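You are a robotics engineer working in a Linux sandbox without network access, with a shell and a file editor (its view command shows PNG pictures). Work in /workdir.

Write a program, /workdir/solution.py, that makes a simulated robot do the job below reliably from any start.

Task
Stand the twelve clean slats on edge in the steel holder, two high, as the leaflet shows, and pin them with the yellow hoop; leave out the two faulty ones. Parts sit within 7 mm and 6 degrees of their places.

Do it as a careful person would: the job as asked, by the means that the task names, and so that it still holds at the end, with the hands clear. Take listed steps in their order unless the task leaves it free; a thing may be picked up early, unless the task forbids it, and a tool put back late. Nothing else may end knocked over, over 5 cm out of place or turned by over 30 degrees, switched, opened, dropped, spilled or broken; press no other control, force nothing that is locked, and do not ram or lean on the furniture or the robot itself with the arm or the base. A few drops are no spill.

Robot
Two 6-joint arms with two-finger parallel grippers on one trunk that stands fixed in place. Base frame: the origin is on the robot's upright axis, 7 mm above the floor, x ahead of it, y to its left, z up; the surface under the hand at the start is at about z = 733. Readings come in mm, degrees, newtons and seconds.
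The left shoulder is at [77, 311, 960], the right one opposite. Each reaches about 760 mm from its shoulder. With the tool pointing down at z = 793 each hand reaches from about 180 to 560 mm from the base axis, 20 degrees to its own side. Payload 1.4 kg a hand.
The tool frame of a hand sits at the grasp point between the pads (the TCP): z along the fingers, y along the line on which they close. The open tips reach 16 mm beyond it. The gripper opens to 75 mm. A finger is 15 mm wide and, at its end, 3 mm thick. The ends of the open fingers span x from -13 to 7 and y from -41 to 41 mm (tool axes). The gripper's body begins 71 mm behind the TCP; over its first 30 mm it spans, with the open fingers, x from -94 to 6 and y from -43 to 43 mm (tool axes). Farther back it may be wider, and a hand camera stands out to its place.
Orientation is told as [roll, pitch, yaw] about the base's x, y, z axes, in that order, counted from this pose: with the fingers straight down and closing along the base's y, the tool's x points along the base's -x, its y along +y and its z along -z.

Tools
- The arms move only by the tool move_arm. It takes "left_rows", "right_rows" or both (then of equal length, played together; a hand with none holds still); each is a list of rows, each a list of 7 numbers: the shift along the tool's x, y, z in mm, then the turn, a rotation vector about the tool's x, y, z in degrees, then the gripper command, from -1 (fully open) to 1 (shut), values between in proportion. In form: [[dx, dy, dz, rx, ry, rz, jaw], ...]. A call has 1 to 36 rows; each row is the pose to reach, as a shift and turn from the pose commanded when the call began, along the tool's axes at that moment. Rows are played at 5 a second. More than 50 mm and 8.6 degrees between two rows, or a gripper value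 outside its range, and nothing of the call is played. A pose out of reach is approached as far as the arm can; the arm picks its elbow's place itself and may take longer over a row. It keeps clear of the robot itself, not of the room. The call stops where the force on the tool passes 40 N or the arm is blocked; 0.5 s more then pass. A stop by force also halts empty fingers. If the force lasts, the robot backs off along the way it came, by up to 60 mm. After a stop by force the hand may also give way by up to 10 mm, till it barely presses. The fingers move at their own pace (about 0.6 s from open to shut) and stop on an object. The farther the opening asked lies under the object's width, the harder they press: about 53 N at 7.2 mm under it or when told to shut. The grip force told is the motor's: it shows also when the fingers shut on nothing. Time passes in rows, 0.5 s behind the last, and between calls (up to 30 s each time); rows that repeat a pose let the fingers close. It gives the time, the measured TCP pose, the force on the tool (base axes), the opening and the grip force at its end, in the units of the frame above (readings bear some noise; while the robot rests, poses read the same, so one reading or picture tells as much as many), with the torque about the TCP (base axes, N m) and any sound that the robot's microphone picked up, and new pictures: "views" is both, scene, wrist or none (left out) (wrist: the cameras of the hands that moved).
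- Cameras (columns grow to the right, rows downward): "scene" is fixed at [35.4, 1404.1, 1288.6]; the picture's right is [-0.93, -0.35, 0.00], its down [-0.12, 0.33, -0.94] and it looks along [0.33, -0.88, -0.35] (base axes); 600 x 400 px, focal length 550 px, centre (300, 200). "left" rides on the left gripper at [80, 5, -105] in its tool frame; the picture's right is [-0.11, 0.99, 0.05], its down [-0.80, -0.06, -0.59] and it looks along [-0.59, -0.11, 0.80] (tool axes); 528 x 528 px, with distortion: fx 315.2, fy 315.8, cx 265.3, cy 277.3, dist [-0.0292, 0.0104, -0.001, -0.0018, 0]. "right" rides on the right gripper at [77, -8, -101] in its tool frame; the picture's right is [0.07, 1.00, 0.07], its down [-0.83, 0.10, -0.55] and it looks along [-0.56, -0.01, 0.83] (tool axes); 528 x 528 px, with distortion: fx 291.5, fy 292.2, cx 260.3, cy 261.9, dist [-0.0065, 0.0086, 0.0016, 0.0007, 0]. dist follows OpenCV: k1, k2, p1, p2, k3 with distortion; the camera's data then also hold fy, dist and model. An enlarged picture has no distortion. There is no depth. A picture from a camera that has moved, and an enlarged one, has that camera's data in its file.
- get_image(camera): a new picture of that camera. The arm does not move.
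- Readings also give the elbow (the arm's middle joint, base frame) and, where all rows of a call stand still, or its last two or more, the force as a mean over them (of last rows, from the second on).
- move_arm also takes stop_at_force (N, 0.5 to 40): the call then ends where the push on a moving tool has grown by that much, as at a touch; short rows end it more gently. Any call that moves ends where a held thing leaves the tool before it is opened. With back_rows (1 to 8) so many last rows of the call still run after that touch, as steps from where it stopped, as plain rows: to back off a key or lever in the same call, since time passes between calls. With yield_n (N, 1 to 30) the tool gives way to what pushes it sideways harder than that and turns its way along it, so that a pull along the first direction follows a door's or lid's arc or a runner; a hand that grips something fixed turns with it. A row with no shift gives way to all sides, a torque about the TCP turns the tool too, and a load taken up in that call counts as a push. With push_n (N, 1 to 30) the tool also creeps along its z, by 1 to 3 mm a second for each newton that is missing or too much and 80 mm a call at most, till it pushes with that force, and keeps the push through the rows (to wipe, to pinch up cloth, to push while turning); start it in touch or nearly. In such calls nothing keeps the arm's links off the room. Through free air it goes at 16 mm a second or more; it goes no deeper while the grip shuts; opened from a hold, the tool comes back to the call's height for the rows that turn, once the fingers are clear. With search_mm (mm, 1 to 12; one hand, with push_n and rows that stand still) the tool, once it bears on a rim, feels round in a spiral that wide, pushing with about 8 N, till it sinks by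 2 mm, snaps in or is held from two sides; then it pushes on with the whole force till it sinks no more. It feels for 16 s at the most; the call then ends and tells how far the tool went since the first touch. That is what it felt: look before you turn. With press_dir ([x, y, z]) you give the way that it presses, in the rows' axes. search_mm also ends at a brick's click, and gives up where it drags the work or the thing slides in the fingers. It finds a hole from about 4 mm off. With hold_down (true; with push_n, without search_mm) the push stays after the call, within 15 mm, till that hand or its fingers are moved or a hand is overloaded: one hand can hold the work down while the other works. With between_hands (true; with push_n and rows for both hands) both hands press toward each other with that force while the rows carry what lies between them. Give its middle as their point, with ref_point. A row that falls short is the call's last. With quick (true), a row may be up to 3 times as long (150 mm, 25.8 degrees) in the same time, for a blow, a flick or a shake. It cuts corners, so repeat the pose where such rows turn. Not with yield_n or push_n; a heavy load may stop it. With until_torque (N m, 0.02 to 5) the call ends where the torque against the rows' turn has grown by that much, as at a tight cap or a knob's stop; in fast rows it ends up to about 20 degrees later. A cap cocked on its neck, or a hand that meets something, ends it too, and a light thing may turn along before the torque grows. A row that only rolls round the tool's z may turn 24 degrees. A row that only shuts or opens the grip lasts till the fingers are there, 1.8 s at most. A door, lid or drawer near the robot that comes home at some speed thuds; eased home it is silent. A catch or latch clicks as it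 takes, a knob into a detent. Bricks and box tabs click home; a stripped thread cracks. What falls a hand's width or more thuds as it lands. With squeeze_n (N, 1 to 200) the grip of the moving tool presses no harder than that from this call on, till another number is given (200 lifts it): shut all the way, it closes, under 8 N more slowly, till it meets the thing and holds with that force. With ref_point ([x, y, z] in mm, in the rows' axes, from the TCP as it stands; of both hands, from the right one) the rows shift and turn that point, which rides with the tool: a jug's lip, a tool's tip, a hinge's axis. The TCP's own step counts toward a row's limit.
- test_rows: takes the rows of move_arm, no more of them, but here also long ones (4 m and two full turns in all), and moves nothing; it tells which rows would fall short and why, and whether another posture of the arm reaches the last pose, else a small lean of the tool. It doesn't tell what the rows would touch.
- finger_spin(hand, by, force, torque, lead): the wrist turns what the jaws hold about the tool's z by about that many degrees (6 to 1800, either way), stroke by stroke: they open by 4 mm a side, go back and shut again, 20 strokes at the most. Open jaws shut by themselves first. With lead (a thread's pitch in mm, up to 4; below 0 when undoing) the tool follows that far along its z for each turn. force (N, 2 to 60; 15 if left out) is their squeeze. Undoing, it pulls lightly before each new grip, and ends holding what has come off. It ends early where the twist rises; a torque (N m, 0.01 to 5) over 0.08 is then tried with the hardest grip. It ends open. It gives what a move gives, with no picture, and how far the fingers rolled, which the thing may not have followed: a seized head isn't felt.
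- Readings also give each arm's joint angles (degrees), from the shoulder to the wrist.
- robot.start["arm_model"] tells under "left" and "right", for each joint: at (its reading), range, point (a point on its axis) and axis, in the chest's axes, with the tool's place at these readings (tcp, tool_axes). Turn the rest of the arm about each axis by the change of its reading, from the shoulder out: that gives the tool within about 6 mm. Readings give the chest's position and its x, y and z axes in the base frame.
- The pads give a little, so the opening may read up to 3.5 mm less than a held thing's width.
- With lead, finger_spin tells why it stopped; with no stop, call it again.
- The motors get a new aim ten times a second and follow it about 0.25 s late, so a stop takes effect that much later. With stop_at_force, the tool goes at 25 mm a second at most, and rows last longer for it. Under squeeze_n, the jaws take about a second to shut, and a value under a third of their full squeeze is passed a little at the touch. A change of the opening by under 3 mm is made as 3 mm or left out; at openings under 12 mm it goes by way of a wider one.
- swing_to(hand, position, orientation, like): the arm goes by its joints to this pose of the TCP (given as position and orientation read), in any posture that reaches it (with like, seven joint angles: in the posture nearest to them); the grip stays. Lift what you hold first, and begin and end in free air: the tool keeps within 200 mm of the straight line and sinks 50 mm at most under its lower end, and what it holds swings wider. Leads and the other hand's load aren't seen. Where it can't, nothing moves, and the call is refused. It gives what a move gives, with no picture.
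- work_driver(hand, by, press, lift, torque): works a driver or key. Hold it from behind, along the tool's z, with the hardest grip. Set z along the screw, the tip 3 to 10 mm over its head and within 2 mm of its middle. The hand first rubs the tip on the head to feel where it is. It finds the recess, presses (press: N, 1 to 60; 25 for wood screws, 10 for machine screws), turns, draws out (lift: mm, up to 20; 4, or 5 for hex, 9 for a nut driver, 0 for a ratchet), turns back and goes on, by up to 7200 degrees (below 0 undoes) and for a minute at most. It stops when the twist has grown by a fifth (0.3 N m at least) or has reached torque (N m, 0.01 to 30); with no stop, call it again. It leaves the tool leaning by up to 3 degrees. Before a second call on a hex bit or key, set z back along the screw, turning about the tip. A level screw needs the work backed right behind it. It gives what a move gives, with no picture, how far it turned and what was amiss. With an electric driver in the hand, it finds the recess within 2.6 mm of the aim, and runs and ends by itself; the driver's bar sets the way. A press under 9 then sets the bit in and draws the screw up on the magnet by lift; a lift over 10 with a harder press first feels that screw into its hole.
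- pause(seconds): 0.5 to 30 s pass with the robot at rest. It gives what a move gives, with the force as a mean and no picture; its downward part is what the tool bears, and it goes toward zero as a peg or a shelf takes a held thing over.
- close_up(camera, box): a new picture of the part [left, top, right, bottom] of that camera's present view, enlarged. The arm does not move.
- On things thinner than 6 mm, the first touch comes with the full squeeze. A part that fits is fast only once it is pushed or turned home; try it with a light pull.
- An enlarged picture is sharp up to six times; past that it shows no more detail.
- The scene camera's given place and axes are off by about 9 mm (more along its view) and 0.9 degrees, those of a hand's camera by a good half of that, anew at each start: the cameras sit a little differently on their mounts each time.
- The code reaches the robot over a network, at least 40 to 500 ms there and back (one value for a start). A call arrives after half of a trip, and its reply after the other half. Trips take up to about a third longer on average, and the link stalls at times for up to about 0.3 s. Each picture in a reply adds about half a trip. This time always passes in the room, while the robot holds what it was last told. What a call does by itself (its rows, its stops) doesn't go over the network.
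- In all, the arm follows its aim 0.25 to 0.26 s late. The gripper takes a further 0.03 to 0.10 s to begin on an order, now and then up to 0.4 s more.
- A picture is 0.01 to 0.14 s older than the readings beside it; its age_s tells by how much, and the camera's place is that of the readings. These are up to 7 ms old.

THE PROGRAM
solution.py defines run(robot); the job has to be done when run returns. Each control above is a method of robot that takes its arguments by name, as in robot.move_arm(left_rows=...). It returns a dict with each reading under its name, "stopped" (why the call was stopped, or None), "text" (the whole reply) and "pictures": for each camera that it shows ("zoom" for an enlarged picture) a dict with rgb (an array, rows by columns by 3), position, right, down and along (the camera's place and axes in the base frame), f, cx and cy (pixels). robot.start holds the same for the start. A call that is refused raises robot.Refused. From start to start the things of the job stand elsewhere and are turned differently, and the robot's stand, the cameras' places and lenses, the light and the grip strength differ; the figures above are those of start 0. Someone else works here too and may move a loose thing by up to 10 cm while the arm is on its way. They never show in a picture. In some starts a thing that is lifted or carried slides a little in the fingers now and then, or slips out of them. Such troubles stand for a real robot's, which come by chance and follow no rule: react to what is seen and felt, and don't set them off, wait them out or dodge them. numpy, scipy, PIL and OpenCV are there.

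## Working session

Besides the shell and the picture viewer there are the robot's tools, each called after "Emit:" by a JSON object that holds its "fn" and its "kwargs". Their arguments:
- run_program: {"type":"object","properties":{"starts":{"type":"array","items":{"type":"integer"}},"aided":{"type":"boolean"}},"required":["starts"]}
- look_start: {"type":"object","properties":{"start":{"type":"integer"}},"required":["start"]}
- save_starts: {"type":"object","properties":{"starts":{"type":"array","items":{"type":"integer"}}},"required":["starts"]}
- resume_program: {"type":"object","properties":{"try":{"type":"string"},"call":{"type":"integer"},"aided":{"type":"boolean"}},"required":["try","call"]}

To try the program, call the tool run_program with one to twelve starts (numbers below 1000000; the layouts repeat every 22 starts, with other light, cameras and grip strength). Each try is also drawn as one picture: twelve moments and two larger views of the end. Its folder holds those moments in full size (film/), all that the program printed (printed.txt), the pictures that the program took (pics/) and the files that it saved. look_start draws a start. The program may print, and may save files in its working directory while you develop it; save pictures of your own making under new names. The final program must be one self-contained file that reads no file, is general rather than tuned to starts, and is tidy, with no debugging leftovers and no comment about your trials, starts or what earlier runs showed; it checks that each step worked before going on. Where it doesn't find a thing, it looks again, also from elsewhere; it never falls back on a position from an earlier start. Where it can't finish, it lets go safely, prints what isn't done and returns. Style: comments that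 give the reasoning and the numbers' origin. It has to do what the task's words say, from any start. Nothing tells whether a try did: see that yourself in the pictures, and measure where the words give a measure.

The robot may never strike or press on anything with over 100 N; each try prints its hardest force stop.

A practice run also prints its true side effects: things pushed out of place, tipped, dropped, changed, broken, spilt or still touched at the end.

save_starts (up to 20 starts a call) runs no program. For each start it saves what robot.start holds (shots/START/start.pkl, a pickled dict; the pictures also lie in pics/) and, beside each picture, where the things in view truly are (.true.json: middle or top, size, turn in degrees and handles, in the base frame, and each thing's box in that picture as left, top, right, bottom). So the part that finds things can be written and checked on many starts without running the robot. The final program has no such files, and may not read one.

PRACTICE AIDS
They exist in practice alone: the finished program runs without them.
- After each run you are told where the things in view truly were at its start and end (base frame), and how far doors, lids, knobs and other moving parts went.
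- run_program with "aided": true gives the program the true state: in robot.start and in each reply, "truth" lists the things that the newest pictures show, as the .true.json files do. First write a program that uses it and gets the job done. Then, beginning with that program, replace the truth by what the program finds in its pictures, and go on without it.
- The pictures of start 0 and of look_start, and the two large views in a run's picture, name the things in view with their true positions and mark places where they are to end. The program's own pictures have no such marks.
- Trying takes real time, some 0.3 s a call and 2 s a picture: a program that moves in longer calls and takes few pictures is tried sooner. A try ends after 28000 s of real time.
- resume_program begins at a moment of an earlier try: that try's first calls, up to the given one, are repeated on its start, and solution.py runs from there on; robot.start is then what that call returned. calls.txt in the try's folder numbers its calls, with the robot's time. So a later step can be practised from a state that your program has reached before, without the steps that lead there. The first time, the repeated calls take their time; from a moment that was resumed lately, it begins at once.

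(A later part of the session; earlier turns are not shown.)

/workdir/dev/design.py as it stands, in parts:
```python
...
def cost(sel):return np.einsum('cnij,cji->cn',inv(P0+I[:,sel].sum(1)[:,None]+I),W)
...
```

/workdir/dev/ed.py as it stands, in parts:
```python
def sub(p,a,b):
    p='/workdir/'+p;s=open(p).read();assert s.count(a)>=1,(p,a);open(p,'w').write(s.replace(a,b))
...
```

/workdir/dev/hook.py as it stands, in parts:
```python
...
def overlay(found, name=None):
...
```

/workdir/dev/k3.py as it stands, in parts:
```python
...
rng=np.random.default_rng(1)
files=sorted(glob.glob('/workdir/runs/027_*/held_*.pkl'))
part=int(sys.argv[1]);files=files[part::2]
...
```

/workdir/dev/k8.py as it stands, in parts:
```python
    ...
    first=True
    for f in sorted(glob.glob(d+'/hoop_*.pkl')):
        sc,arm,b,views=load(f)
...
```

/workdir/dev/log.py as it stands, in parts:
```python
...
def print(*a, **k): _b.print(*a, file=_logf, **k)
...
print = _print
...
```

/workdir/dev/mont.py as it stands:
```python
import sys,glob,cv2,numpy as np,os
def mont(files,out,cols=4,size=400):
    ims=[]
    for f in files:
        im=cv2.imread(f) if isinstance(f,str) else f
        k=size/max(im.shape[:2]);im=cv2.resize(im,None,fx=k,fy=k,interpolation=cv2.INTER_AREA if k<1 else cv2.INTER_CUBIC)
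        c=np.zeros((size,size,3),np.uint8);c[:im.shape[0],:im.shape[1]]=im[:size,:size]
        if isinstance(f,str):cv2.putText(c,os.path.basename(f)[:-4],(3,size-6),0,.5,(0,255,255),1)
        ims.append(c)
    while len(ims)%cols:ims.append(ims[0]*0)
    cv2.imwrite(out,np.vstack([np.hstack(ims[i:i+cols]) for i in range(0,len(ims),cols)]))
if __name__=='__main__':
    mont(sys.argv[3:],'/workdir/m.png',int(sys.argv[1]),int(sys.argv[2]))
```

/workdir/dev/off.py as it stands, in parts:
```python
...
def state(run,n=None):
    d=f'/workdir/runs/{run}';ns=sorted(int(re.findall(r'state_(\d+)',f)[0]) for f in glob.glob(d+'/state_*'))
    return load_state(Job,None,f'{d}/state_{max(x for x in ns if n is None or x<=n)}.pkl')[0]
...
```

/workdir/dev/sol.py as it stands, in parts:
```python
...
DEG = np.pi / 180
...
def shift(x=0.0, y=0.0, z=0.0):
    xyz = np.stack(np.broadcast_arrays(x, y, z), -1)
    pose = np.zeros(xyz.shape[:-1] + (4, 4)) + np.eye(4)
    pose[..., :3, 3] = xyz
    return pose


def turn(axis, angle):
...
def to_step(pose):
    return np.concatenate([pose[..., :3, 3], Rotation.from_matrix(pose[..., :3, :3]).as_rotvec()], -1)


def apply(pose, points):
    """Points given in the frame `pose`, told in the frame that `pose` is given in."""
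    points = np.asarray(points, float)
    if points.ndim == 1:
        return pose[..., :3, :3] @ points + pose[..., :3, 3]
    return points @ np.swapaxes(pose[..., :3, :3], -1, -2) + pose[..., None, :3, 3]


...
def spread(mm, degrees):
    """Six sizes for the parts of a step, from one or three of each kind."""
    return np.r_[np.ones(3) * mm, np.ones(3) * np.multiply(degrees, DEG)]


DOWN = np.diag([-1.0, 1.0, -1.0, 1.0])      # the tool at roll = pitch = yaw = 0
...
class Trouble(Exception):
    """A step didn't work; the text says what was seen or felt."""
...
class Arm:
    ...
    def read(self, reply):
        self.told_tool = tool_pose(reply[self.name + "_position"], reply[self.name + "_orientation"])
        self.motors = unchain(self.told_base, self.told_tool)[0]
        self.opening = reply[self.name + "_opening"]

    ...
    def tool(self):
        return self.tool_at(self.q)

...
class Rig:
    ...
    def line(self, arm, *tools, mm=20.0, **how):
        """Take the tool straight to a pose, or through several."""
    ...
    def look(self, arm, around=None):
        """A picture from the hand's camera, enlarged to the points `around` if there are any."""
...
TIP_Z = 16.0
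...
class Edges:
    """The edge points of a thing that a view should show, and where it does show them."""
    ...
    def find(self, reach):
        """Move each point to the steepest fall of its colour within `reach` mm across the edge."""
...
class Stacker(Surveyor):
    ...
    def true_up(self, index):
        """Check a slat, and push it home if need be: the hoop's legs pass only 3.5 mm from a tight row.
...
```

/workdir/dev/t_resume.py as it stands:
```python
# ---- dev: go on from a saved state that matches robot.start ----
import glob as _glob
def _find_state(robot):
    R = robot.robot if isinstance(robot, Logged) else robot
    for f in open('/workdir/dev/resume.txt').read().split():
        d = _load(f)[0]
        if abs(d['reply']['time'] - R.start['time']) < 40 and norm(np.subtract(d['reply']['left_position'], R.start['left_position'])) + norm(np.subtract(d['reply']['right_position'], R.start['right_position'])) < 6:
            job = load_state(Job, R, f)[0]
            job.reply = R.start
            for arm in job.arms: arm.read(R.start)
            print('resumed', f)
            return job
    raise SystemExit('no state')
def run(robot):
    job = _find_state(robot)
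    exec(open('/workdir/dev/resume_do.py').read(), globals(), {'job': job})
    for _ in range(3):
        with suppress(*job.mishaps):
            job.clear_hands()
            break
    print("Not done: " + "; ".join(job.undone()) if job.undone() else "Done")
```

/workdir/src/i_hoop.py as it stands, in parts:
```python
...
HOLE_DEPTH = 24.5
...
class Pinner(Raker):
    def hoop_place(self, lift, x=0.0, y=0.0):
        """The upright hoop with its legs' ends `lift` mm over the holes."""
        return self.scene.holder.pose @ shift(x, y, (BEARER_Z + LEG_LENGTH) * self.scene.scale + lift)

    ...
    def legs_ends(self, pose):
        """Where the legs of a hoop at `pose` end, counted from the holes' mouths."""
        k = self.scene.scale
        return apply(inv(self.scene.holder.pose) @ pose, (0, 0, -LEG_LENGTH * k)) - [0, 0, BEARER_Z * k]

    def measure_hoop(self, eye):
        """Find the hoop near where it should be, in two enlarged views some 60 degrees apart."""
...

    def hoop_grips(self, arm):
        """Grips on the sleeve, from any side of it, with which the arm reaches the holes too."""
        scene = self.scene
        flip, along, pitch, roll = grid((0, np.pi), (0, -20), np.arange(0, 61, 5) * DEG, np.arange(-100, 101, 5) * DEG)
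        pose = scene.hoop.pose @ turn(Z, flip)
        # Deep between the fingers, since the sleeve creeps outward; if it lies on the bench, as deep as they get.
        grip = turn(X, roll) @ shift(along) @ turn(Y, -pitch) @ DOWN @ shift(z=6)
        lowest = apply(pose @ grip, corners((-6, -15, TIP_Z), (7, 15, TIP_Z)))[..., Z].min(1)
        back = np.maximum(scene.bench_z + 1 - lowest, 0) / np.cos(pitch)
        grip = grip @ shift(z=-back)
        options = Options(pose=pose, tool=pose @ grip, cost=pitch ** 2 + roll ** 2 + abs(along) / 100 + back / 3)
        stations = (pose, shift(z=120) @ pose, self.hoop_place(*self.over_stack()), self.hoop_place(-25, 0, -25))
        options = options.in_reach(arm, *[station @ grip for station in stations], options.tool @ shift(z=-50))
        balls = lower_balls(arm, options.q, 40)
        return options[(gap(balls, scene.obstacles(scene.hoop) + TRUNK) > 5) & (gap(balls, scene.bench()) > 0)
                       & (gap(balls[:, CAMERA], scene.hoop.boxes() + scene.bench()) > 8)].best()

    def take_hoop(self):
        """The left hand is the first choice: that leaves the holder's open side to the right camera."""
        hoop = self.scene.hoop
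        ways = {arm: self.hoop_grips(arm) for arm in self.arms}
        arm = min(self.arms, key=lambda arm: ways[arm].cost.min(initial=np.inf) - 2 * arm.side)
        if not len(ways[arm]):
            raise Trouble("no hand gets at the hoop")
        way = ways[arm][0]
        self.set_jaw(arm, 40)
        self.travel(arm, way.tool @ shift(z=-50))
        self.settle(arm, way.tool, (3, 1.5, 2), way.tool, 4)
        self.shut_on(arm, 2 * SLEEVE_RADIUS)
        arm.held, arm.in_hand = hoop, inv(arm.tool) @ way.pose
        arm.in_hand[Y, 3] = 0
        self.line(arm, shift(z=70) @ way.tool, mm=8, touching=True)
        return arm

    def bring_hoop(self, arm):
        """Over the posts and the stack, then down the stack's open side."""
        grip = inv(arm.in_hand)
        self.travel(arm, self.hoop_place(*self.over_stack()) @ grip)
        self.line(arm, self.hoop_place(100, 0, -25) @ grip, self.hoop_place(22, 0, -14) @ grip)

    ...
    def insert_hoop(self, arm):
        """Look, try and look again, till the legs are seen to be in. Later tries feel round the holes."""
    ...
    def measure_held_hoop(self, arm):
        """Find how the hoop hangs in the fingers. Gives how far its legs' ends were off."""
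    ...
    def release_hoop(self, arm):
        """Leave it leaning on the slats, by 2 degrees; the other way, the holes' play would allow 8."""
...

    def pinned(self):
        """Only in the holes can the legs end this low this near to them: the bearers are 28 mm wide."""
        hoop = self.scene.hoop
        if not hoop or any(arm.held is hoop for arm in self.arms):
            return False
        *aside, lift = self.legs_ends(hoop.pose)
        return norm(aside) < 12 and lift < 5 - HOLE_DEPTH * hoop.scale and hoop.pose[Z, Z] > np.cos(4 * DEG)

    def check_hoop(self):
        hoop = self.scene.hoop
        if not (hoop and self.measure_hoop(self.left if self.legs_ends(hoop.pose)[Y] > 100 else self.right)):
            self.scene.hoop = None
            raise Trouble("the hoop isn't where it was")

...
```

```bash
cd /workdir && export OMP_NUM_THREADS=1 OPENBLAS_NUM_THREADS=1 && cat > dev/k9.py <<'EOF'
from off import *
import inspect, textwrap
src=open('/workdir/src/i_hoop.py').read()
a=src.index('    def hoop_grips');b=src.index('    def take_hoop')
code=textwrap.dedent(src[a:b])
fs={}
for d in (6,14,18):
    g=dict(globals());exec(code.replace('shift(z=6)',f'shift(z={d})'),g);fs[d]=g['hoop_grips']
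for d in sorted(glob.glob('/workdir/runs/027_*')+glob.glob('/workdir/runs/031_*')):
    n=min(int(re.findall(r'hoop_(\d+)',f)[0]) for f in glob.glob(d+'/hoop_*.pkl'))
    m=state(d.split('/')[-1],n)
    out=[]
    for k,f in fs.items():
        w=f(m,m.left)
        out.append((k,len(w),round(float(w.cost[0]),2),(to_step(inv(w.pose[0])@w.tool[0]@inv(DOWN))/spread(1,1)).round()) if len(w) else (k,0))
    print(d[14:],m.robot.n,*[' '.join(map(str,o)) for o in out],sep=' | ')
EOF
python3 dev/k9.py
```

```text
027_start100 | 407 | 6 343 0.58 [  3.  -3.  -4. -34. -24.   8.] | 14 349 0.58 [  6.  -7. -10. -34. -24.   8.] | 18 351 0.58 [  8.  -9. -13. -34. -24.   8.]
027_start101 | 424 | 6 279 1.11 [  3.  -3.  -3. -44. -33.  14.] | 14 278 1.14 [  9.  -8.  -8. -43. -38.  16.] | 18 278 1.15 [ 12. -10. -10. -43. -38.  16.]
027_start102 | 399 | 6 335 0.79 [  3.  -3.  -4. -34. -34.  11.] | 14 340 0.8 [  8.  -7.  -9. -34. -34.  11.] | 18 342 0.81 [ 10.  -8. -12. -34. -34.  11.]
027_start103 | 447 | 6 310 0.99 [  3.  -4.  -4. -44. -28.  12.] | 14 311 1.01 [  8.  -8.  -8. -44. -33.  14.] | 18 304 1.02 [ 10. -10. -10. -44. -33.  14.]
027_start104 | 411 | 6 320 0.73 [  3.  -3.  -4. -39. -24.   9.] | 14 325 0.74 [  6.  -8. -10. -39. -24.   9.] | 18 326 0.75 [  8. -10. -12. -39. -24.   9.]
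027_start105 | 393 | 6 369 0.66 [  3.  -3.  -4. -34. -29.   9.] | 14 378 0.66 [  7.  -7. -10. -34. -29.   9.] | 18 384 0.66 [  9.  -9. -13. -34. -29.   9.]
027_start107 | 415 | 6 412 0.49 [  3.  -3.  -5. -30. -24.   7.] | 14 420 0.49 [  6.  -6. -11. -30. -24.   7.] | 18 422 0.48 [  8.  -8. -14. -30. -24.   7.]
027_start108 | 421 | 6 486 0.18 [  2.  -2.  -6. -15. -15.   2.] | 14 507 0.16 [  4.  -4. -13. -15. -15.   2.] | 18 515 0.15 [  5.  -5. -17. -15. -15.   2.]
027_start96 | 419 | 6 367 0.66 [  3.  -3.  -4. -34. -29.   9.] | 14 370 0.66 [  7.  -7. -10. -34. -29.   9.] | 18 371 0.66 [  9.  -9. -13. -34. -29.   9.]
027_start97 | 414 | 6 395 0.49 [  3.  -3.  -5. -30. -24.   7.] | 14 405 0.49 [  6.  -6. -11. -30. -24.   7.] | 18 408 0.49 [  8.  -8. -14. -30. -24.   7.]
027_start98 | 406 | 6 343 0.62 [  3.  -3.  -4. -34. -24.   8.] | 14 344 0.63 [  6.  -7. -10. -34. -24.   8.] | 18 345 0.63 [  8.  -9. -13. -34. -24.   8.]
027_start99 | 441 | 6 381 0.61 [  3.  -3.  -4. -34. -24.   8.] | 14 372 0.61 [  6.  -7. -10. -34. -24.   8.] | 18 287 0.61 [  8.  -9. -13. -34. -24.   8.]
031_start1122 | 444 | 6 425 0.51 [  3.  -2.  -5. -24. -30.   7.] | 14 439 0.51 [  7.  -5. -11. -24. -30.   7.] | 18 448 0.51 [  9.  -7. -14. -24. -30.   7.]
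031_start1123 | 463 | 6 428 0.47 [  3.  -3.  -5. -30. -24.   7.] | 14 438 0.47 [  6.  -6. -11. -30. -24.   7.] | 18 444 0.47 [  8.  -8. -14. -30. -24.   7.]
031_start1124 | 403 | 6 316 0.45 [  2.  -3.  -5. -35. -15.   5.] | 14 321 0.45 [  4.  -8. -11. -35. -15.   5.] | 18 327 0.45 [  5. -10. -14. -35. -15.   5.]
031_start1125 | 483 | 6 299 1.02 [  3.  -3.  -3. -44. -33.  14.] | 14 297 1.04 [  8.  -8.  -8. -44. -33.  14.] | 18 297 1.05 [ 10. -10. -10. -44. -33.  14.]
031_start1126 | 539 | 6 309 0.99 [  3.  -3.  -4. -39. -34.  12.] | 14 313 1.0 [  9.  -7.  -8. -38. -38.  14.] | 18 314 1.01 [ 12.  -9. -11. -38. -38.  14.]
031_start1127 | 443 | 6 394 0.56 [  3.  -3.  -4. -29. -29.   8.] | 14 411 0.56 [  7.  -6. -10. -29. -29.   8.] | 18 411 0.56 [  9.  -8. -13. -29. -29.   8.]
031_start1128 | 463 | 6 469 0.34 [  3.  -2.  -5. -20. -25.   4.] | 14 486 0.33 [  6.  -4. -12. -20. -25.   4.] | 18 494 0.33 [  8.  -6. -15. -20. -25.   4.]
031_start1129 | 417 | 6 287 1.04 [  3.  -3.  -3. -44. -33.  14.] | 14 284 1.07 [  8.  -8.  -8. -44. -33.  14.] | 18 282 1.09 [ 10. -10. -10. -44. -33.  14.]
031_start1136 | 426 | 6 339 0.79 [  3.  -3.  -4. -34. -34.  11.] | 14 342 0.8 [  8.  -7.  -9. -34. -34.  11.] | 18 344 0.8 [ 10.  -8. -12. -34. -34.  11.]
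031_start1140 | 495 | 6 317 0.94 [  3.  -3.  -4. -39. -34.  12.] | 14 322 0.97 [  8.  -7.  -9. -39. -34.  12.] | 18 322 0.98 [ 10.  -9. -11. -39. -34.  12.]
031_start1142 | 423 | 6 486 0.18 [  2.  -2.  -6. -15. -15.   2.] | 14 510 0.16 [  4.  -4. -13. -15. -15.   2.] | 18 519 0.15 [  5.  -5. -17. -15. -15.   2.]
031_start1143 | 455 | 6 332 0.81 [  3.  -3.  -4. -39. -29.  10.] | 14 338 0.82 [  7.  -8.  -9. -39. -29.  10.] | 18 338 0.83 [  9. -10. -12. -39. -29.  10.]
```

```bash
cd /workdir && for d in runs/031_start1122 runs/031_start1127 runs/031_start1124; do echo $d; grep "  held" $d/log.txt | awk -F'[][]' '{printf "[%s] ", $2} END {print ""}' | tr -s ' '; done; cat dev/stats.py | head -40
```

```text
runs/031_start1122
[ 1.1 -0. -1.3 -0. 0.1 -0. ] [ 3.1 0.1 0. -0.1 -0.3 -0. ] [ 0.5 -0. -1. -0. -0.2 0. ] [ 1.6 0. 0.8 -0.1 -0.5 -0. ] [ 2.4 -0.1 -1. -0. -0.1 0. ] [ 1.7 -0. 0.5 -0. 0.1 -0. ] [ 1.2 0. -0.9 0. 0.1 -0. ] [-0.9 -0.3 -0.7 0. 0.4 0.1] [ 4.2 -0. 0.7 -0. 0.1 -0. ] [-4. -0.1 -0. -0. 1. -0.1] [ 0.9 0. -1.1 0. 0.1 -0. ] [-1.1 -0.2 -1. 0. 0.1 0.1] [1.1 0. 3.2 0. 0.2 0. ] [ 3.1 0.1 1. 0. -1.3 -0. ] [ 0. -0.1 -1.8 -0. -0.1 0. ] [ 2.9 0.1 1.3 -0. 2.8 0. ] [ 1.5 -0.1 0.2 0. -3.3 0. ] [-0.9 0. 1.2 0. -0.8 -0. ] [ 1.1 0. -2.6 -0. 0.1 -0. ] [-1.7 -0.3 -0. 0.1 -0. 0.1] [ 1.9 0. -2.2 -0. 0. -0. ] [-0.3 -0.3 -0.1 0. 0.2 0.1] [ 0.2 0. -0.9 0. 0.1 0. ] [-1.1 -0.1 0.1 0. -0.2 -0. ] 
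runs/031_start1127
[ 0.7 -0. -0.8 0. -0. -0. ] [ 1.7 0.1 -1.2 -0.1 0.2 -0. ] [-1.2 0. -0.3 0.1 0. -0. ] [ 2.5 -0. 5.7 -0. 0.4 -0. ] [-0.5 -0. -1.3 0.1 -0.1 -0. ] [-1.7 0. 0.2 -0. 0.4 -0. ] [ 8. 0. 2.1 -0. -2.2 -0. ] [ 5.1 -0.1 2.5 -0. 1.8 -0. ] [ 5.7 0.1 2.5 0.1 -2.8 -0. ] [ 0.7 0.1 0.2 -0. 0.1 -0.1] [ 2.6 0. -1.2 -0. -0. -0. ] [ 0.1 -0. 0. -0. 0. -0. ] [ 0.1 -0. -1.8 0.2 -0.2 0. ] [ 0.8 0. -1. -0. 0.2 0. ] [-1.5 -0. -0.7 0.2 -0.1 -0.1] [ 1.3 0. -1.3 -0. 0. -0. ] [-1.8 -0. -1.5 0.1 0.1 0. ] [ 2.6 -0. 3.4 0. 3.1 -0. ] [ 1. 0. -1.6 0. -0.3 0. ] [ 0.5 0. 0.3 -0. -0.1 -0.1] [ 4.4 0. -1.8 -0. 2.1 -0. ] [ 6.1 0.1 -2.3 -0. 0.1 -0.1] [ 2.7 0. -0.4 0. 0.1 0. ] [-1.6 0. -0.7 -0. 0.4 -0.1] 
runs/031_start1124
[ 0.1 -0. -1.3 -0. 0.1 0. ] [ 1.5 0.1 -0.1 -0.1 0.3 -0.1] [-1.4 -0. -1.1 -0. -0. -0. ] [ 0.4 0.1 -1.8 -0. -0.3 -0.3] [-1. 0. -1.1 -0. 0.1 -0. ] [ 1.4 -0. -1.3 -0.1 0. 0. ] [-0.3 -0. 1.5 -0. 0.3 -0. ] [ 1.5 -0. 1.8 0. -0.4 0. ] [ 0. 0. -0.7 0. -0.2 -0. ] [ 0.2 -0. 0.5 0. 0.2 0. ] [ 0.2 -0. 3.4 -0. 0.3 0. ] [ 0.1 -0. 1.3 0. 0. 0. ] [-1.2 -0. -0.1 -0. 0.1 -0. ] [ 0.4 0.1 -1.5 -0.1 0.1 -0.1] [ 1.9 -0. -3.9 0. 0. 0. ] [ 0.3 0.1 -0.1 -0.2 0.5 -0.1] [ 1.4 -0. -0.6 -0. 0.1 0. ] [ 0.4 0.1 -2.3 -0. -0.2 -0. ] [ 0.3 0. 0.1 0. -0.1 -0. ] [ 0.6 0.1 0.2 -0. -0.3 -0. ] [-0.2 0.1 -1.1 -0. -0.1 0. ] [0.4 0. 0.3 0. 0.3 0. ] [-0. 0. -1.3 0. 0.1 -0. ] [-0.9 0.1 1.1 -0. -0.1 -0. ] 
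import sys,glob,re,numpy as np
np.set_printoptions(precision=2,suppress=True,linewidth=200)
pat=sys.argv[1]
held=[];seen=[];sight=[];push=0;rakes=[];lower=[];hoops=[];notes={}
def vec(s): return [float(x) for x in re.findall(r'-?\d+\.?\d*',s)]
for f in sorted(glob.glob(f'/workdir/runs/{pat}/log.txt')):
    run=f.split('/')[-2];r=0;lo=[]
    for l in open(f):
        if ' held ' in l:
            v=vec(l[l.index('['):]);held.append((run,l.split()[0],v))
        elif ' seen ' in l and '[' in l: seen.append((run,l.split()[0],vec(l[l.index('seen'):])))
        elif ' seen ' in l: print(run,l.strip())
        elif ' sight ' in l: sight.append((run,l.split()[0],vec(l[l.index('['):])))
        elif ' push ' in l: push+=1
        elif 'rake ' in l: r+=1
        elif ' lower ' in l: lo.append('True' in l)
        elif ' hoop ' in l and 'ends' in l: last=l
        elif l.startswith(('   >','STOP','REFUSED')): k=re.sub(r'[-\d.]+','#',l.strip())[:110];notes[k]=notes.get(k,0)+1
    print(run,'rakes',r,'lower',lo,last[last.index('ends'):].strip())
H=np.array([v for *_,v in held]);g=H[:,8]>30
for n,A in(('giver',H[g]),('taker',H[~g])):
    print(n,len(A),'max',abs(A[:,:6]).max(0),'p95',np.percentile(abs(A[:,:6]),95,0),'share',np.percentile(A[:,6]/A[:,7],[0,2,10,50]),'n',np.percentile(A[:,7],[0,10,50]))
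for r,n,v in held:
    if v[6]/v[7]<0.6 or abs(v[4])>4: print('  ',r,n,v)
S=np.array([v for *_,v in seen]);print('seen',len(S),'min',S.min(0),'max',S.max(0),'push',push)
T=np.array([v for *_,v in sight]);print('sight',T.min(0),T.max(0))
for k,v in notes.items(): print(v,k)
```

```bash
cd /workdir && python3 - <<'EOF'
import sys; sys.path.insert(0,'dev')
from ed import *
sub('src/i_hoop.py','''        # Deep between the fingers, since the sleeve creeps outward; if it lies on the bench, as deep as they get.
        grip = turn(X, roll) @ shift(along) @ turn(Y, -pitch) @ DOWN @ shift(z=6)''','''        # 30 mm in from the tips, so that a slide doesn't lose it; if it lies on the bench, as deep as they get.
        grip = turn(X, roll) @ shift(along) @ turn(Y, -pitch) @ DOWN @ shift(z=30 - TIP_Z)''')
EOF
cat > dev/resume_do.py <<'EOF'
job.true_up(5); job.check_hoop()
arm = job.take_hoop()
v = job.look(arm); arm.held.pose = arm.tool @ arm.in_hand; overlay([Edges(v, arm.held).find(2)], 'lift')
job.bring_hoop(arm)
v = job.look(arm); arm.held.pose = arm.tool @ arm.in_hand; overlay([Edges(v, arm.held).find(2)], 'bring')
job.measure_held_hoop(arm); print('in hand', arm.in_hand[:3, 3], arm.opening)
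job.insert_hoop(arm); print('in hand', arm.in_hand[:3, 3]); job.release_hoop(arm); job.check_hoop()
EOF
./build.sh dev/hook.py dev/t_resume.py dev/log.py
```

```text
(no output)
```

Emit:
{"fn": "resume_program", "kwargs": {"try": "031_start1122", "call": 444}}

```text
start 1122: the program ran to its end; ended at 909 s after 50 calls; force stops 0; side effects: row stained was pushed out of place; picture: runs/034_start1122/film.png
truly, at the start (base frame, mm): clean slat middle [461.0, 176.0, 742.0], turned -7.0 degrees; clean slat middle [492.0, 266.0, 742.0], turned 3.0 degrees; clean slat middle [518.0, 409.0, 742.0], turned -7.0 degrees; clean slat middle [572.0, 521.0, 742.0], turned 2.0 degrees; clean slat middle [533.0, 618.0, 742.0], turned 1.0 degrees; clean slat middle [414.0, -125.0, 742.0], turned -5.0 degrees; clean slat middle [357.0, -212.0, 742.0], turned 7.0 degrees; clean slat middle [356.0, -304.0, 742.0], turned -3.0 degrees; clean slat middle [390.0, -490.0, 742.0], turned -24.0 degrees; clean slat middle [319.0, -574.0, 742.0], turned -15.0 degrees; clean slat middle [697.0, 283.0, 742.0], turned -93.0 degrees; clean slat middle [631.0, -150.0, 742.0], turned 79.0 degrees; yellow keeper hoop middle [444.0, 128.0, 816.0], turned -99.0 degrees; knot-ridden slat middle [382.0, -380.0, 742.0], turned -9.0 degrees; blue-grey slat middle [474.0, 351.0, 742.0], turned -8.0 degrees
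truly, at the end (base frame, mm): clean slat middle [420.0, -43.0, 784.0], turned -9.0 degrees; clean slat middle [426.0, -7.0, 827.0], turned -9.0 degrees; clean slat middle [423.0, -25.0, 827.0], turned -9.0 degrees; clean slat middle [433.0, 47.0, 784.0], turned -9.0 degrees; clean slat middle [431.0, 29.0, 827.0], turned -9.0 degrees; clean slat middle [428.0, 11.0, 827.0], turned -9.0 degrees; clean slat middle [420.0, -43.0, 827.0], turned 171.0 degrees; clean slat middle [434.0, 47.0, 827.0], turned 171.0 degrees; yellow keeper hoop middle [418.0, -58.0, 817.0], turned -99.0 degrees; knot-ridden slat middle [382.0, -380.0, 742.0], turned -9.0 degrees; blue-grey slat middle [389.0, 231.0, 742.0], turned -8.0 degrees
Not done: a faulty slat isn't back in its place 
real 63 cpu 6
```

Emit:
{"fn": "resume_program", "kwargs": {"try": "031_start1127", "call": 443}}

```text
start 1127: the program ran to its end; ended at 990 s after 53 calls; force stops 0; side effects: row knotty was pushed out of place; row stained was pushed out of place; picture: runs/035_start1127/film.png
truly, at the start (base frame, mm): clean slat middle [453.0, 290.0, 749.0], turned 1.0 degrees; clean slat middle [456.0, 370.0, 749.0], turned 3.0 degrees; clean slat middle [454.0, 517.0, 749.0], turned -2.0 degrees; clean slat middle [458.0, 632.0, 749.0], turned -2.0 degrees; clean slat middle [433.0, 733.0, 749.0], turned -175.0 degrees; clean slat middle [444.0, -45.0, 749.0], turned -1.0 degrees; clean slat middle [442.0, -124.0, 749.0], turned -2.0 degrees; clean slat middle [456.0, -206.0, 749.0], turned -8.0 degrees; clean slat middle [447.0, -382.0, 749.0], turned 0.0 degrees; clean slat middle [505.0, -470.0, 749.0], turned 11.0 degrees; clean slat middle [674.0, 375.0, 749.0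], turned -83.0 degrees; clean slat middle [705.0, -200.0, 749.0], turned -87.0 degrees; yellow keeper hoop middle [462.0, 211.0, 830.0], turned -88.0 degrees; knot-ridden slat middle [500.0, -300.0, 749.0], turned -2.0 degrees; blue-grey slat middle [452.0, 436.0, 749.0], turned 2.0 degrees
truly, at the end (base frame, mm): clean slat middle [466.0, 33.0, 794.0], turned 2.0 degrees; clean slat middle [465.0, 74.0, 842.0], turned 2.0 degrees; clean slat middle [465.0, 54.0, 842.0], turned -178.0 degrees; clean slat middle [463.0, 134.0, 794.0], turned 2.0 degrees; clean slat middle [463.0, 134.0, 842.0], turned 2.0 degrees; clean slat middle [463.0, 114.0, 842.0], turned 2.0 degrees; clean slat middle [466.0, 33.0, 842.0], turned -178.0 degrees; clean slat middle [464.0, 94.0, 842.0], turned 2.0 degrees; yellow keeper hoop middle [466.0, 11.0, 831.0], turned -88.0 degrees; knot-ridden slat middle [480.0, -440.0, 749.0], turned -2.0 degrees; blue-grey slat middle [390.0, 598.0, 749.0], turned 2.0 degrees
Not done: a faulty slat isn't back in its place 
real 97 cpu 7
```

```bash
cd /workdir && for d in runs/034* runs/035*; do cut -c1-200 $d/log.txt | head -20; done; python3 dev/mont.py 4 480 runs/034*/lift_0.jpg runs/034*/bring_0.jpg runs/035*/lift_0.jpg runs/035*/bring_0.jpg
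```

```text
resumed /workdir/runs/031_start1122/state_444.pkl
 446   825   seen 5 [-2.6  0.4 -0.2 -0.   0.   0.7] 1.0 26
 450   830   hoop left True [ 0.8 -1.4  0.7  0.  -0.1 -0.1] [(84, 88), (88, 88)] ends [ -3.  189.3 -23.5] tilt [ 0.  -0.1  0.6]
 463   859   hoop right True [-0.5 -0.2 -1.2  0.6 -0.3  0.4] [(88, 91), (96, 102)] ends [  2.4 -12.9  27.1] tilt [ 0.3 -0.9  0.7]
in hand [  1.    0.3 -14.6] 15.8
 468   865   hoop right True [ 0.   1.1  0.2 -0.3 -0.  -0.4] [(98, 102), (96, 105)] ends [-0.5 -0.6 13. ] tilt [ 0.1  0.  -0.2]
 477   876   lower 0 0 True [  0.2  -3.6 -23.1]
 481   883   hoop right True [-0.7 -1.   0.1  1.8  0.3  1.3] [(85, 95), (68, 85)] ends [ -1.2  -0.  -23. ] tilt [1.1 0.1 0.6]
in hand [  1.4   0.  -15.3]
 488   894   hoop right True [-1.1  0.2  1.  -0.5 -0.1  0.7] [(78, 84), (91, 92)] ends [ -0.9  -1.1 -22.4] tilt [-2.  -0.1  0.7]
Not done: a faulty slat isn't back in its place
  @ 
real 63 cpu 6
resumed /workdir/runs/031_start1127/state_443.pkl
 445   891   seen 5 [-1.7  0.   0.1  0.  -0.  -0.6] 1.0 30
 449   900   hoop left True [ 0.9  0.  -0.5  0.2  0.  -0.2] [(69, 84), (84, 84)] ends [  4.8 196.5 -26.3] tilt [ 0.2  0.  -0.8]
 462   932   hoop right True [ -0.3  -7.  -17.1   0.2   0.   -0.3] [(112, 114), (96, 110)] ends [  4.  -19.4  11.3] tilt [ 0.1 -0.4 -0.2]
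in hand [7.7 2.5 1.2] 18.5
 468   941   hoop right True [-1.5 -1.7  1.3 -0.1 -0.1  0.4] [(106, 114), (97, 98)] ends [-1.7 -4.5 15.5] tilt [-0.2 -0.   0.3]
 479   956   lower 0 0 True [  1.2  -1.5 -25.9]
 483   962   hoop right True [-0.6  0.3  0.4  0.1  0.3  0.3] [(88, 93), (76, 96)] ends [ -0.2  -0.9 -25.5] tilt [ 0.1 -0.  -0. ]
in hand [10.   1.2  0. ]
 490   974   hoop right True [  1.2 -11.8   0.7   4.3  -0.1  -0.4] [(84, 96), (93, 96)] ends [  1.6   0.3 -24.7] tilt [ 2.8 -0.1 -0.4]
Not done: a faulty slat isn't back in its place
  @ 
real 97 cpu 7
```

View /workdir/m.png

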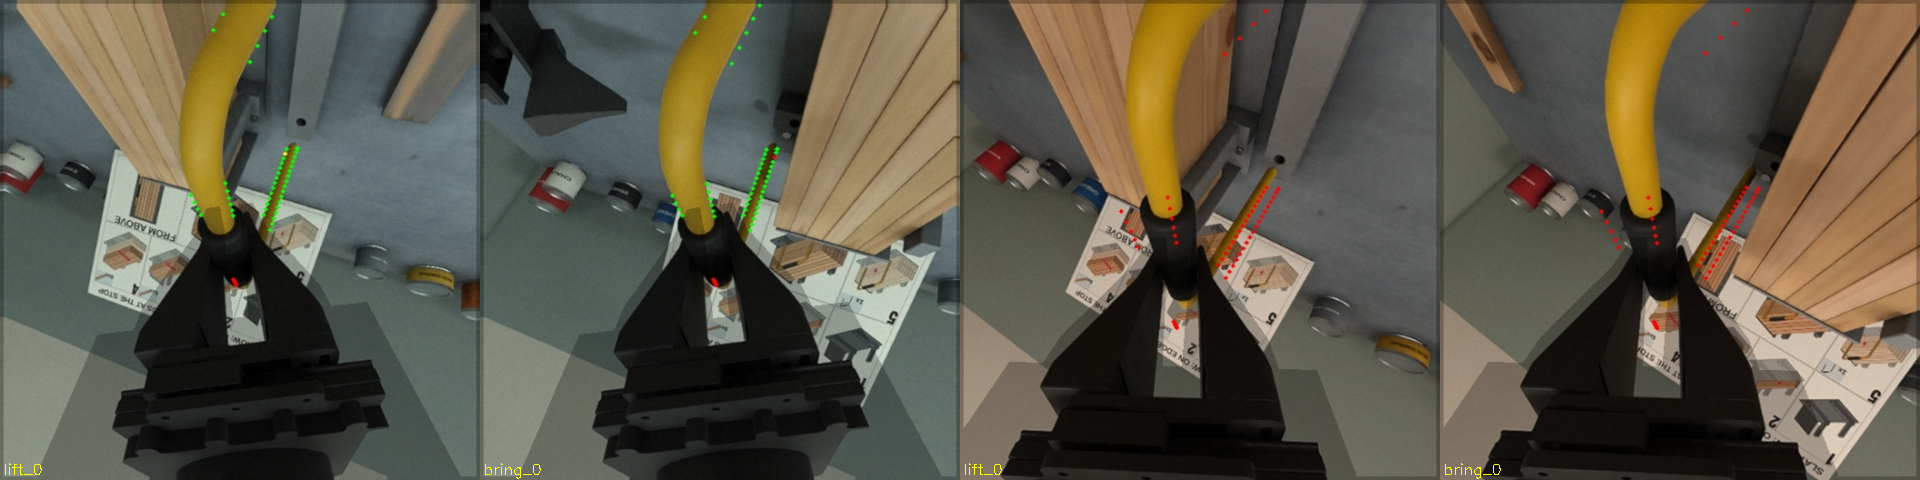

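```bash
cd /workdir && python3 dev/stats.py '031_*' | grep rakes; python3 dev/stats.py '027_*' | grep rakes; python3 dev/stats.py '025_*' | grep rakes;  python3 dev/stats.py '028_*' | grep rakes
```

```text
031_start1122 rakes 1 lower [False, False, True] ends [ -1.3  -0.2 -22.5] tilt [-1.9  0.   0.6]
031_start1123 rakes 2 lower [True] ends [ -0.6  -1.4 -24.3] tilt [-2.  -0.2  0.6]
031_start1124 rakes 1 lower [True] ends [  1.3  -1.  -24.8] tilt [-2.1  0.  -0.4]
031_start1125 rakes 4 lower [True] ends [ -0.5  -0.3 -24.3] tilt [-2.  -0.   1.2]
031_start1126 rakes 2 lower [True] ends [ -0.7  -2.1 -24.6] tilt [-2.3 -0.  -0. ]
031_start1127 rakes 2 lower [False, False, True] ends [  1.2  -1.3 -24.8] tilt [-1.6 -0.  -0.3]
031_start1128 rakes 3 lower [True] ends [  0.1  -2.  -24. ] tilt [-1.9 -0.1  0.1]
031_start1129 rakes 2 lower [True] ends [ -0.7  -0.9 -22.5] tilt [-0.2 -0.  -0.1]
031_start1136 rakes 1 lower [True] ends [ -0.1  -2.2 -22.9] tilt [-2.1 -0.1 -0.4]
031_start1140 rakes 2 lower [True] ends [ -0.8  -1.8 -24.2] tilt [-2.  -0.   0.1]
031_start1142 rakes 2 lower [True] ends [  0.6  -1.9 -22.9] tilt [-2.  -0.  -0.2]
031_start1143 rakes 2 lower [True] ends [  1.5  -1.5 -24.3] tilt [-1.9 -0.1  0.2]
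027_start100 rakes 1 lower [True] ends [  0.2  -2.6 -23.9] tilt [-2.3 -0.1 -0.1]
027_start101 rakes 2 lower [True] ends [ -0.2  -1.7 -24.1] tilt [-1.8 -0.1  0.1]
027_start102 rakes 1 lower [False, True] ends [ -1.6  -1.7 -22.8] tilt [-1.8 -0.1 -0.2]
027_start103 rakes 3 lower [True] ends [  0.4  -1.4 -25.4] tilt [-2.   0.  -0.3]
027_start104 rakes 3 lower [True] ends [  0.5  -1.7 -23.7] tilt [-1.9  0.  -0.4]
027_start105 rakes 1 lower [True] ends [  0.9  -0.4 -23.6] tilt [-1.8  0.  -0.3]
027_start107 rakes 2 lower [True] ends [ -0.4  -1.2 -23.3] tilt [-1.8  0.1  0.4]
027_start108 rakes 2 lower [True] ends [  0.4  -0.4 -22.4] tilt [-1.9 -0.1 -0.5]
027_start96 rakes 2 lower [True] ends [ -1.2   1.3 -24.6] tilt [-0.1  0.   0.6]
027_start97 rakes 2 lower [False, True] ends [ -0.   -2.4 -22.8] tilt [-1.9 -0.1  0.1]
027_start98 rakes 1 lower [True] ends [ -0.1  -0.9 -23.2] tilt [-2.1  0.2  0.2]
027_start99 rakes 2 lower [True] ends [ -0.7  -0.9 -24.8] tilt [-2.5 -0.1  0.5]
025_start106 rakes 2 lower [True] ends [ -0.5  -2.4 -23.7] tilt [-2.3 -0.  -0.1]
025_start37 rakes 3 lower [True] ends [ -1.   -0.9 -25.5] tilt [-1.1 -0.2  0.9]
025_start77 rakes 2 lower [True] ends [  1.9  -0.5 -24.6] tilt [-1.9 -0.1 -0.2]
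025_start78 rakes 1 lower [True] ends [  0.2  -2.3 -23.6] tilt [-2.2  0.1  0.7]
028_start109 rakes 2 lower [True] ends [  0.4  -1.5 -25.8] tilt [ 2.2  0.2 -0.2]
028_start110 rakes 1 lower [True] ends [ -0.5  -2.3 -22.6] tilt [-2.3 -0.   0.1]
028_start111 rakes 2 lower [True] ends [  0.1  -1.2 -23.4] tilt [-1.9 -0.1  0.3]
028_start112 rakes 1 lower [True] ends [  0.4   0.4 -24.6] tilt [ 0.2 -0.1  0.7]
028_start113 rakes 0 lower [] ends [  0.4   0.4 -24.6] tilt [ 0.2 -0.1  0.7]
028_start114 rakes 2 lower [True] ends [ -0.2  -1.4 -24.7] tilt [-1.8  0.1  0.7]
028_start115 rakes 2 lower [True] ends [ -0.4  -0.3 -25.3] tilt [-0.3  0.1  1.5]
028_start116 rakes 2 lower [] ends [ -0.4  -0.3 -25.3] tilt [-0.3  0.1  1.5]
028_start117 rakes 2 lower [True] ends [ -1.5  -2.9 -21.4] tilt [-2.1 -0.1  0.2]
028_start118 rakes 2 lower [True] ends [ -0.4   0.3 -24.8] tilt [-2.1  0.1  0.4]Traceback (most recent call last):
  File "/workdir/dev/stats.py", line 10, in <module>
    v=vec(l[l.index('['):]);held.append((run,l.split()[0],v))
            ~~~~~~~^^^^^
ValueError: substring not found
```

```bash
cd /workdir && python3 - <<'EOF'
import sys; sys.path.insert(0,'dev')
from ed import *
p='src/i_hoop.py'
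sub(p,'''        self.line(arm, shift(z=70) @ way.tool, mm=8, touching=True)
        return arm

    def bring_hoop(self, arm):
        """Over the posts and the stack, then down the stack's open side."""
        grip = inv(arm.in_hand)
''','''        return arm

    def bring_hoop(self, arm):
        """Out of its block, over the posts and the stack, then down the stack's open side."""
        grip = inv(arm.in_hand)
        self.line(arm, shift(z=70) @ arm.tool, mm=8, touching=True)
''')
s=open(p).read()
s=s[:s.index('    def pinned(self):')]+'''    def in_holes(self):
        """Only in the holes can the legs end this low this near to them: the bearers are 28 mm wide."""
        hoop = self.scene.hoop
        if not hoop or any(arm.held is hoop for arm in self.arms):
            return False
        *aside, lift = self.legs_ends(hoop.pose)
        return norm(aside) < 12 and lift < 5 - HOLE_DEPTH * hoop.scale and hoop.pose[Z, Z] > np.cos(10 * DEG)

    def pinned(self):
        """In the holes, and so upright that even its bar is within the task's 7 mm."""
        return self.in_holes() and norm(apply(inv(self.scene.holder.pose), self.scene.hoop.middle)[:Z]) < 7

    def check_hoop(self):
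        hoop = self.scene.hoop
        if not (hoop and self.measure_hoop(self.left if self.legs_ends(hoop.pose)[Y] > 100 else self.right)):
            self.scene.hoop = None
            raise Trouble("the hoop isn't where it was")

    def pin(self):
        """Put the hoop in; one that is in already but leans away from the slats is only set upright."""
        self.check_hoop()
        for _ in range(3):
            if self.pinned():
                return
            in_holes, arm = self.in_holes(), self.take_hoop()
            if not in_holes:
                self.bring_hoop(arm)
                self.insert_hoop(arm)
            self.release_hoop(arm)
            self.check_hoop()
        if not self.pinned():
            raise Trouble("the hoop doesn't stand upright in its holes")


'''
open(p,'w').write(s)
EOF
grep -n "def register" -A16 src/d_survey.py; grep -n "def middle" -B2 -A4 src/c_vision.py
grep -h " hoop right" runs/031_*/log.txt runs/027_*/log.txt > /dev/null
for d in runs/031_* runs/027_*; do grep " hoop " $d/log.txt | tail -1 | sed 's/.*ends//' ; done | python3 -c "
import sys,re,numpy as np
for l in sys.stdin:
    v=[float(x) for x in re.findall(r'-?\d+\.?\d*',l)]
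    print(round(np.hypot(v[0]+155*np.radians(v[4]), v[1]-155*np.radians(v[3])),1),end=' ')
"
```

```text
171:    def register(self, view, screens):
172-        """Move a view so that it shows the holder's holes where they are known to be."""
173-        seen = copy(self.holder)
174-        if agreement(fit(seen, [view], spread((2, 2, 1), (0.01, 0.01, 0.5)), (5, 3, 2), screens)) > 0.5:
175-            view.nudge = to_step(inv(view.pose) @ self.holder.pose @ inv(seen.pose) @ view.pose)
176-            view.locate()
177-
178-    def adjust(self, arms, views, reaches):
179-        """Fit all unknowns to all edges at once: both arms' errors, the bench's height, the scale,
180-        each thing's place and each view's nudge. The links' lengths give the unit of length."""
181-        things = self.loose + ([self.holder] if self.holder else [])
182-        sizes = np.r_[ERROR_SIZES, ERROR_SIZES, 15, 0.06, np.tile([100, 100, 1], len(things)),
183-                      np.tile(NUDGE_SIZE, len(views))]
184-        first_thing, first_view = 38, 38 + 3 * len(things)
185-        for reach in reaches:
186-            found = [(v, t, Edges(view, thing, [] if thing is self.holder else self.fixtures()).find(reach))
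187-                     for v, view in enumerate(views) for t, thing in enumerate(things)]
64-
65-    @property
66:    def middle(self):
67-        return self.pose[:3, 3]
68-
69-    def boxes(self):
70-        return placed(self.pose, self.shape, self.scale)
5.1 4.2 4.9 5.1 4.2 3.3 3.1 0.8 3.5 3.7 3.6 3.8 3.6 3.2 3.7 4.0 3.5 4.6 3.7 4.7 2.0 2.8 4.8 5.9 
```

```bash
cd /workdir && python3 - <<'EOF'
import sys; sys.path.insert(0,'dev')
from ed import *
p='src/i_hoop.py'
sub(p,'''        """In the holes, and so upright that even its bar is within the task's 7 mm."""
        return self.in_holes() and norm(apply(inv(self.scene.holder.pose), self.scene.hoop.middle)[:Z]) < 7
''','''        """In the holes and upright: leaning away from the slats by 2 degrees, the bar is already 5.5 mm off."""
        return self.in_holes() and -2 * DEG < self.scene.hoop.pose[:3, Z] @ self.scene.holder.pose[:3, Y] < 4 * DEG
''')
EOF
cat > dev/resume_do.py <<'EOF'
job.true_up(5); job.check_hoop()
arm = job.take_hoop()
job.bring_hoop(arm)
job.insert_hoop(arm); print('in hand', arm.in_hand[:3, 3])
def st(tag, arm, ih):
    p = arm.tool @ ih; print('      ', tag, job.legs_ends(p), (to_step(inv(job.scene.holder.pose) @ p) / spread(1, 1))[[1, 3]])
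globals().update(locals())
def release(self, arm, F):
    depth = self.legs_ends(arm.held.pose)[Z] - 3; ih = arm.in_hand
    st('before', arm, ih)
    self.line(arm, self.hoop_place(depth, 0, 5) @ turn(X, -2 * DEG) @ inv(arm.in_hand), mm=3, force=F * self.scene.holder.pose[:3, Y])
    st('leaned', arm, ih)
    arm.held.pose = arm.tool @ ih; self.measure_hoop(self.right)
    arm.held.pose = self.hoop_place(-HOLE_DEPTH * self.scene.scale, 0, 4) @ turn(X, -1.5 * DEG)
    self.grip(arm, 40)
    st('open', arm, ih)
    arm.held = None
    self.measure_hoop(self.right)
    self.line(arm, arm.tool @ shift(z=-50), mm=12)
    st('back', arm, shift(z=50) @ ih)
    self.check_hoop()
release(job, arm, 1)
for F in (1, 2, 3):
    release(job, job.take_hoop(), F)
EOF
./build.sh dev/hook.py dev/t_resume.py dev/log.py
```

```text
(no output)
```

Emit:
{"fn": "resume_program", "kwargs": {"try": "031_start1127", "call": 443}}

```text
start 1127: the program ran to its end; ended at 1075 s after 112 calls; force stops 0; side effects: row knotty was pushed out of place; row stained was pushed out of place; picture: runs/036_start1127/film.png
truly, at the start (base frame, mm): clean slat middle [453.0, 290.0, 749.0], turned 1.0 degrees; clean slat middle [456.0, 370.0, 749.0], turned 3.0 degrees; clean slat middle [454.0, 517.0, 749.0], turned -2.0 degrees; clean slat middle [458.0, 632.0, 749.0], turned -2.0 degrees; clean slat middle [433.0, 733.0, 749.0], turned -175.0 degrees; clean slat middle [444.0, -45.0, 749.0], turned -1.0 degrees; clean slat middle [442.0, -124.0, 749.0], turned -2.0 degrees; clean slat middle [456.0, -206.0, 749.0], turned -8.0 degrees; clean slat middle [447.0, -382.0, 749.0], turned 0.0 degrees; clean slat middle [505.0, -470.0, 749.0], turned 11.0 degrees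; clean slat middle [674.0, 375.0, 749.0], turned -83.0 degrees; clean slat middle [705.0, -200.0, 749.0], turned -87.0 degrees; yellow keeper hoop middle [462.0, 211.0, 830.0], turned -88.0 degrees; knot-ridden slat middle [500.0, -300.0, 749.0], turned -2.0 degrees; blue-grey slat middle [452.0, 436.0, 749.0], turned 2.0 degrees
truly, at the end (base frame, mm): clean slat middle [466.0, 33.0, 794.0], turned 2.0 degrees; clean slat middle [465.0, 74.0, 842.0], turned 2.0 degrees; clean slat middle [465.0, 54.0, 842.0], turned -178.0 degrees; clean slat middle [463.0, 134.0, 794.0], turned 2.0 degrees; clean slat middle [463.0, 134.0, 842.0], turned 2.0 degrees; clean slat middle [463.0, 114.0, 842.0], turned 2.0 degrees; clean slat middle [466.0, 34.0, 842.0], turned -178.0 degrees; clean slat middle [464.0, 94.0, 842.0], turned 2.0 degrees; yellow keeper hoop middle [466.0, 17.0, 831.0], turned -88.0 degrees; knot-ridden slat middle [480.0, -440.0, 749.0], turned -2.0 degrees; blue-grey slat middle [390.0, 598.0, 749.0], turned 2.0 degrees
Not done: a faulty slat isn't back in its place 
real 173 cpu 16
```

```bash
cd /workdir && cut -c1-200 runs/036*/log.txt | sed 's/True \[.*\] ends/ends/'
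```

```text
resumed /workdir/runs/031_start1127/state_443.pkl
 445   891   seen 5 [-1.4  0.4  0.1  0.  -0.  -0.6] 1.0 30
 449   901   hoop left ends [  5.2 196.6 -26.5] tilt [ 0.2  0.  -0.7]
 464   934   hoop right ends [ 5.5 -3.9 11.3] tilt [-0.6 -2.5  1.9]
 474   949   lower 0 0 True [ -0.5  -0.7 -25.8]
 478   954   hoop right ends [  0.2  -1.5 -24.9] tilt [ 0.  -0.   0.3]
in hand [  0.4   0.3 -14.5]
       before [  0.2  -1.5 -24.9] [-1.5  0. ]
       leaned [  1.1  -1.8 -25. ] [ 4.6 -2.2]
 483   961   hoop right ends [  0.   -2.6 -25. ] tilt [-2.4  0.   0.1]
       open [  9.5  -6.3 -20.5] [ 2.6 -3.1]
 488   968   hoop right ends [  1.4  -1.7 -24.8] tilt [-2.1 -0.  -0.2]
       back [ 10.1  -8.2 -23.1] [ 1.4 -3.3]
 493   976   hoop right ends [  1.3  -1.5 -24.9] tilt [-2.2  0.  -0.3]
       before [  1.3  -1.8 -24.7] [ 4.5 -2.2]
       leaned [  2.9  -1.7 -23.8] [ 5.1 -2.4]
 503   988   hoop right ends [  0.1  -1.6 -25.3] tilt [-2.3 -0.  -0.4]
       open [ 13.6  -8.8 -18.6] [ 1.4 -3.6]
 508   996   hoop right ends [  1.4  -1.9 -24.6] tilt [-2.2 -0.1 -0.2]
       back [ 14.7 -10.3 -20.3] [ 0.3 -3.7]
 513  1005   hoop right ends [  1.2  -1.7 -24.9] tilt [-2.1 -0.  -0.3]
       before [  1.1  -2.6 -24.4] [ 3.4 -2.1]
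       leaned [  3.2  -1.  -24.2] [ 5.1 -2.1]
 521  1017   hoop right ends [  0.1  -1.3 -25.4] tilt [-1.8  0.  -0.3]
       open [  9.4  -3.6 -22.1] [ 3.6 -2.5]
 526  1024   hoop right ends [  1.2  -1.3 -24.8] tilt [-1.7  0.  -0.2]
       back [ 12.2  -4.4 -24.2] [ 2.9 -2.6]
 531  1031   hoop right ends [  1.5  -1.3 -24.7] tilt [-1.7 -0.  -0.2]
       before [  1.5  -2.6 -23.9] [ 2.1 -1.7]
       leaned [  3.4  -1.5 -23.4] [ 5.1 -2.3]
 539  1043   hoop right ends [ -0.2  -1.1 -25. ] tilt [-1.8  0.  -0.3]
       open [ 12.3   2.  -19.6] [ 9.4 -2.6]
 544  1051   hoop right ends [  1.   -1.  -24.7] tilt [-2.1  0.  -0.3]
       back [ 14.4   1.8 -21.7] [ 9.7 -2.8]
 549  1058   hoop right ends [  1.3  -1.4 -24.8] tilt [-2.1 -0.  -0.4]
Not done: a faulty slat isn't back in its place
  @ 
real 173 cpu 16
```

```bash
cd /workdir && python3 - <<'EOF'
import sys; sys.path.insert(0,'dev')
from ed import *
p='src/i_hoop.py'
sub(p,'''        depth = self.legs_ends(arm.held.pose)[Z] - 3
        self.line(arm, self.hoop_place(depth, 0, 5) @ turn(X, -2 * DEG) @ inv(arm.in_hand), mm=3,
                  force=self.scene.holder.pose[:3, Y])
        arm.held.pose = self.hoop_place(-HOLE_DEPTH * self.scene.scale, 0, 4) @ turn(X, -1.5 * DEG)
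        self.grip(arm, 40)
        arm.held = None
''','''        hoop, arm.held = arm.held, None     # the holes bear its weight now; else the hand would spring up as it opens
        hoop.pose = self.hoop_place(self.legs_ends(hoop.pose)[Z], 0, 5) @ turn(X, -2 * DEG)
        self.line(arm, shift(z=-2) @ hoop.pose @ inv(arm.in_hand), mm=3, force=self.scene.holder.pose[:3, Y])
        self.grip(arm, 40)
''')
EOF
cat > dev/resume_do.py <<'EOF'
job.true_up(5); job.check_hoop()
arm = job.take_hoop()
job.bring_hoop(arm)
job.insert_hoop(arm); print('in hand', arm.in_hand[:3, 3])
def st(tag, arm, ih):
    p = arm.tool @ ih; print('      ', tag, job.legs_ends(p), (to_step(inv(job.scene.holder.pose) @ p) / spread(1, 1)))
globals().update(locals())
def release(self, arm):
    ih = arm.in_hand
    st('before', arm, ih)
    self.release_hoop(arm)
    st('back', arm, shift(z=50) @ ih)
    self.check_hoop()
release(job, arm)
for F in (1, 2):
    arm = job.take_hoop(); arm.held = None
    job.line(arm, job.hoop_place(-27, 0, -14) @ turn(X, 5 * DEG) @ inv(arm.in_hand), mm=3, touching=True)
    job.grip(arm, 40); job.line(arm, arm.tool @ shift(z=-50), mm=12)
    job.check_hoop(); print('pinned', job.pinned(), job.in_holes())
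    job.pin(); print('pinned', job.pinned())
EOF
./build.sh dev/hook.py dev/t_resume.py dev/log.py
```

```text
(no output)
```

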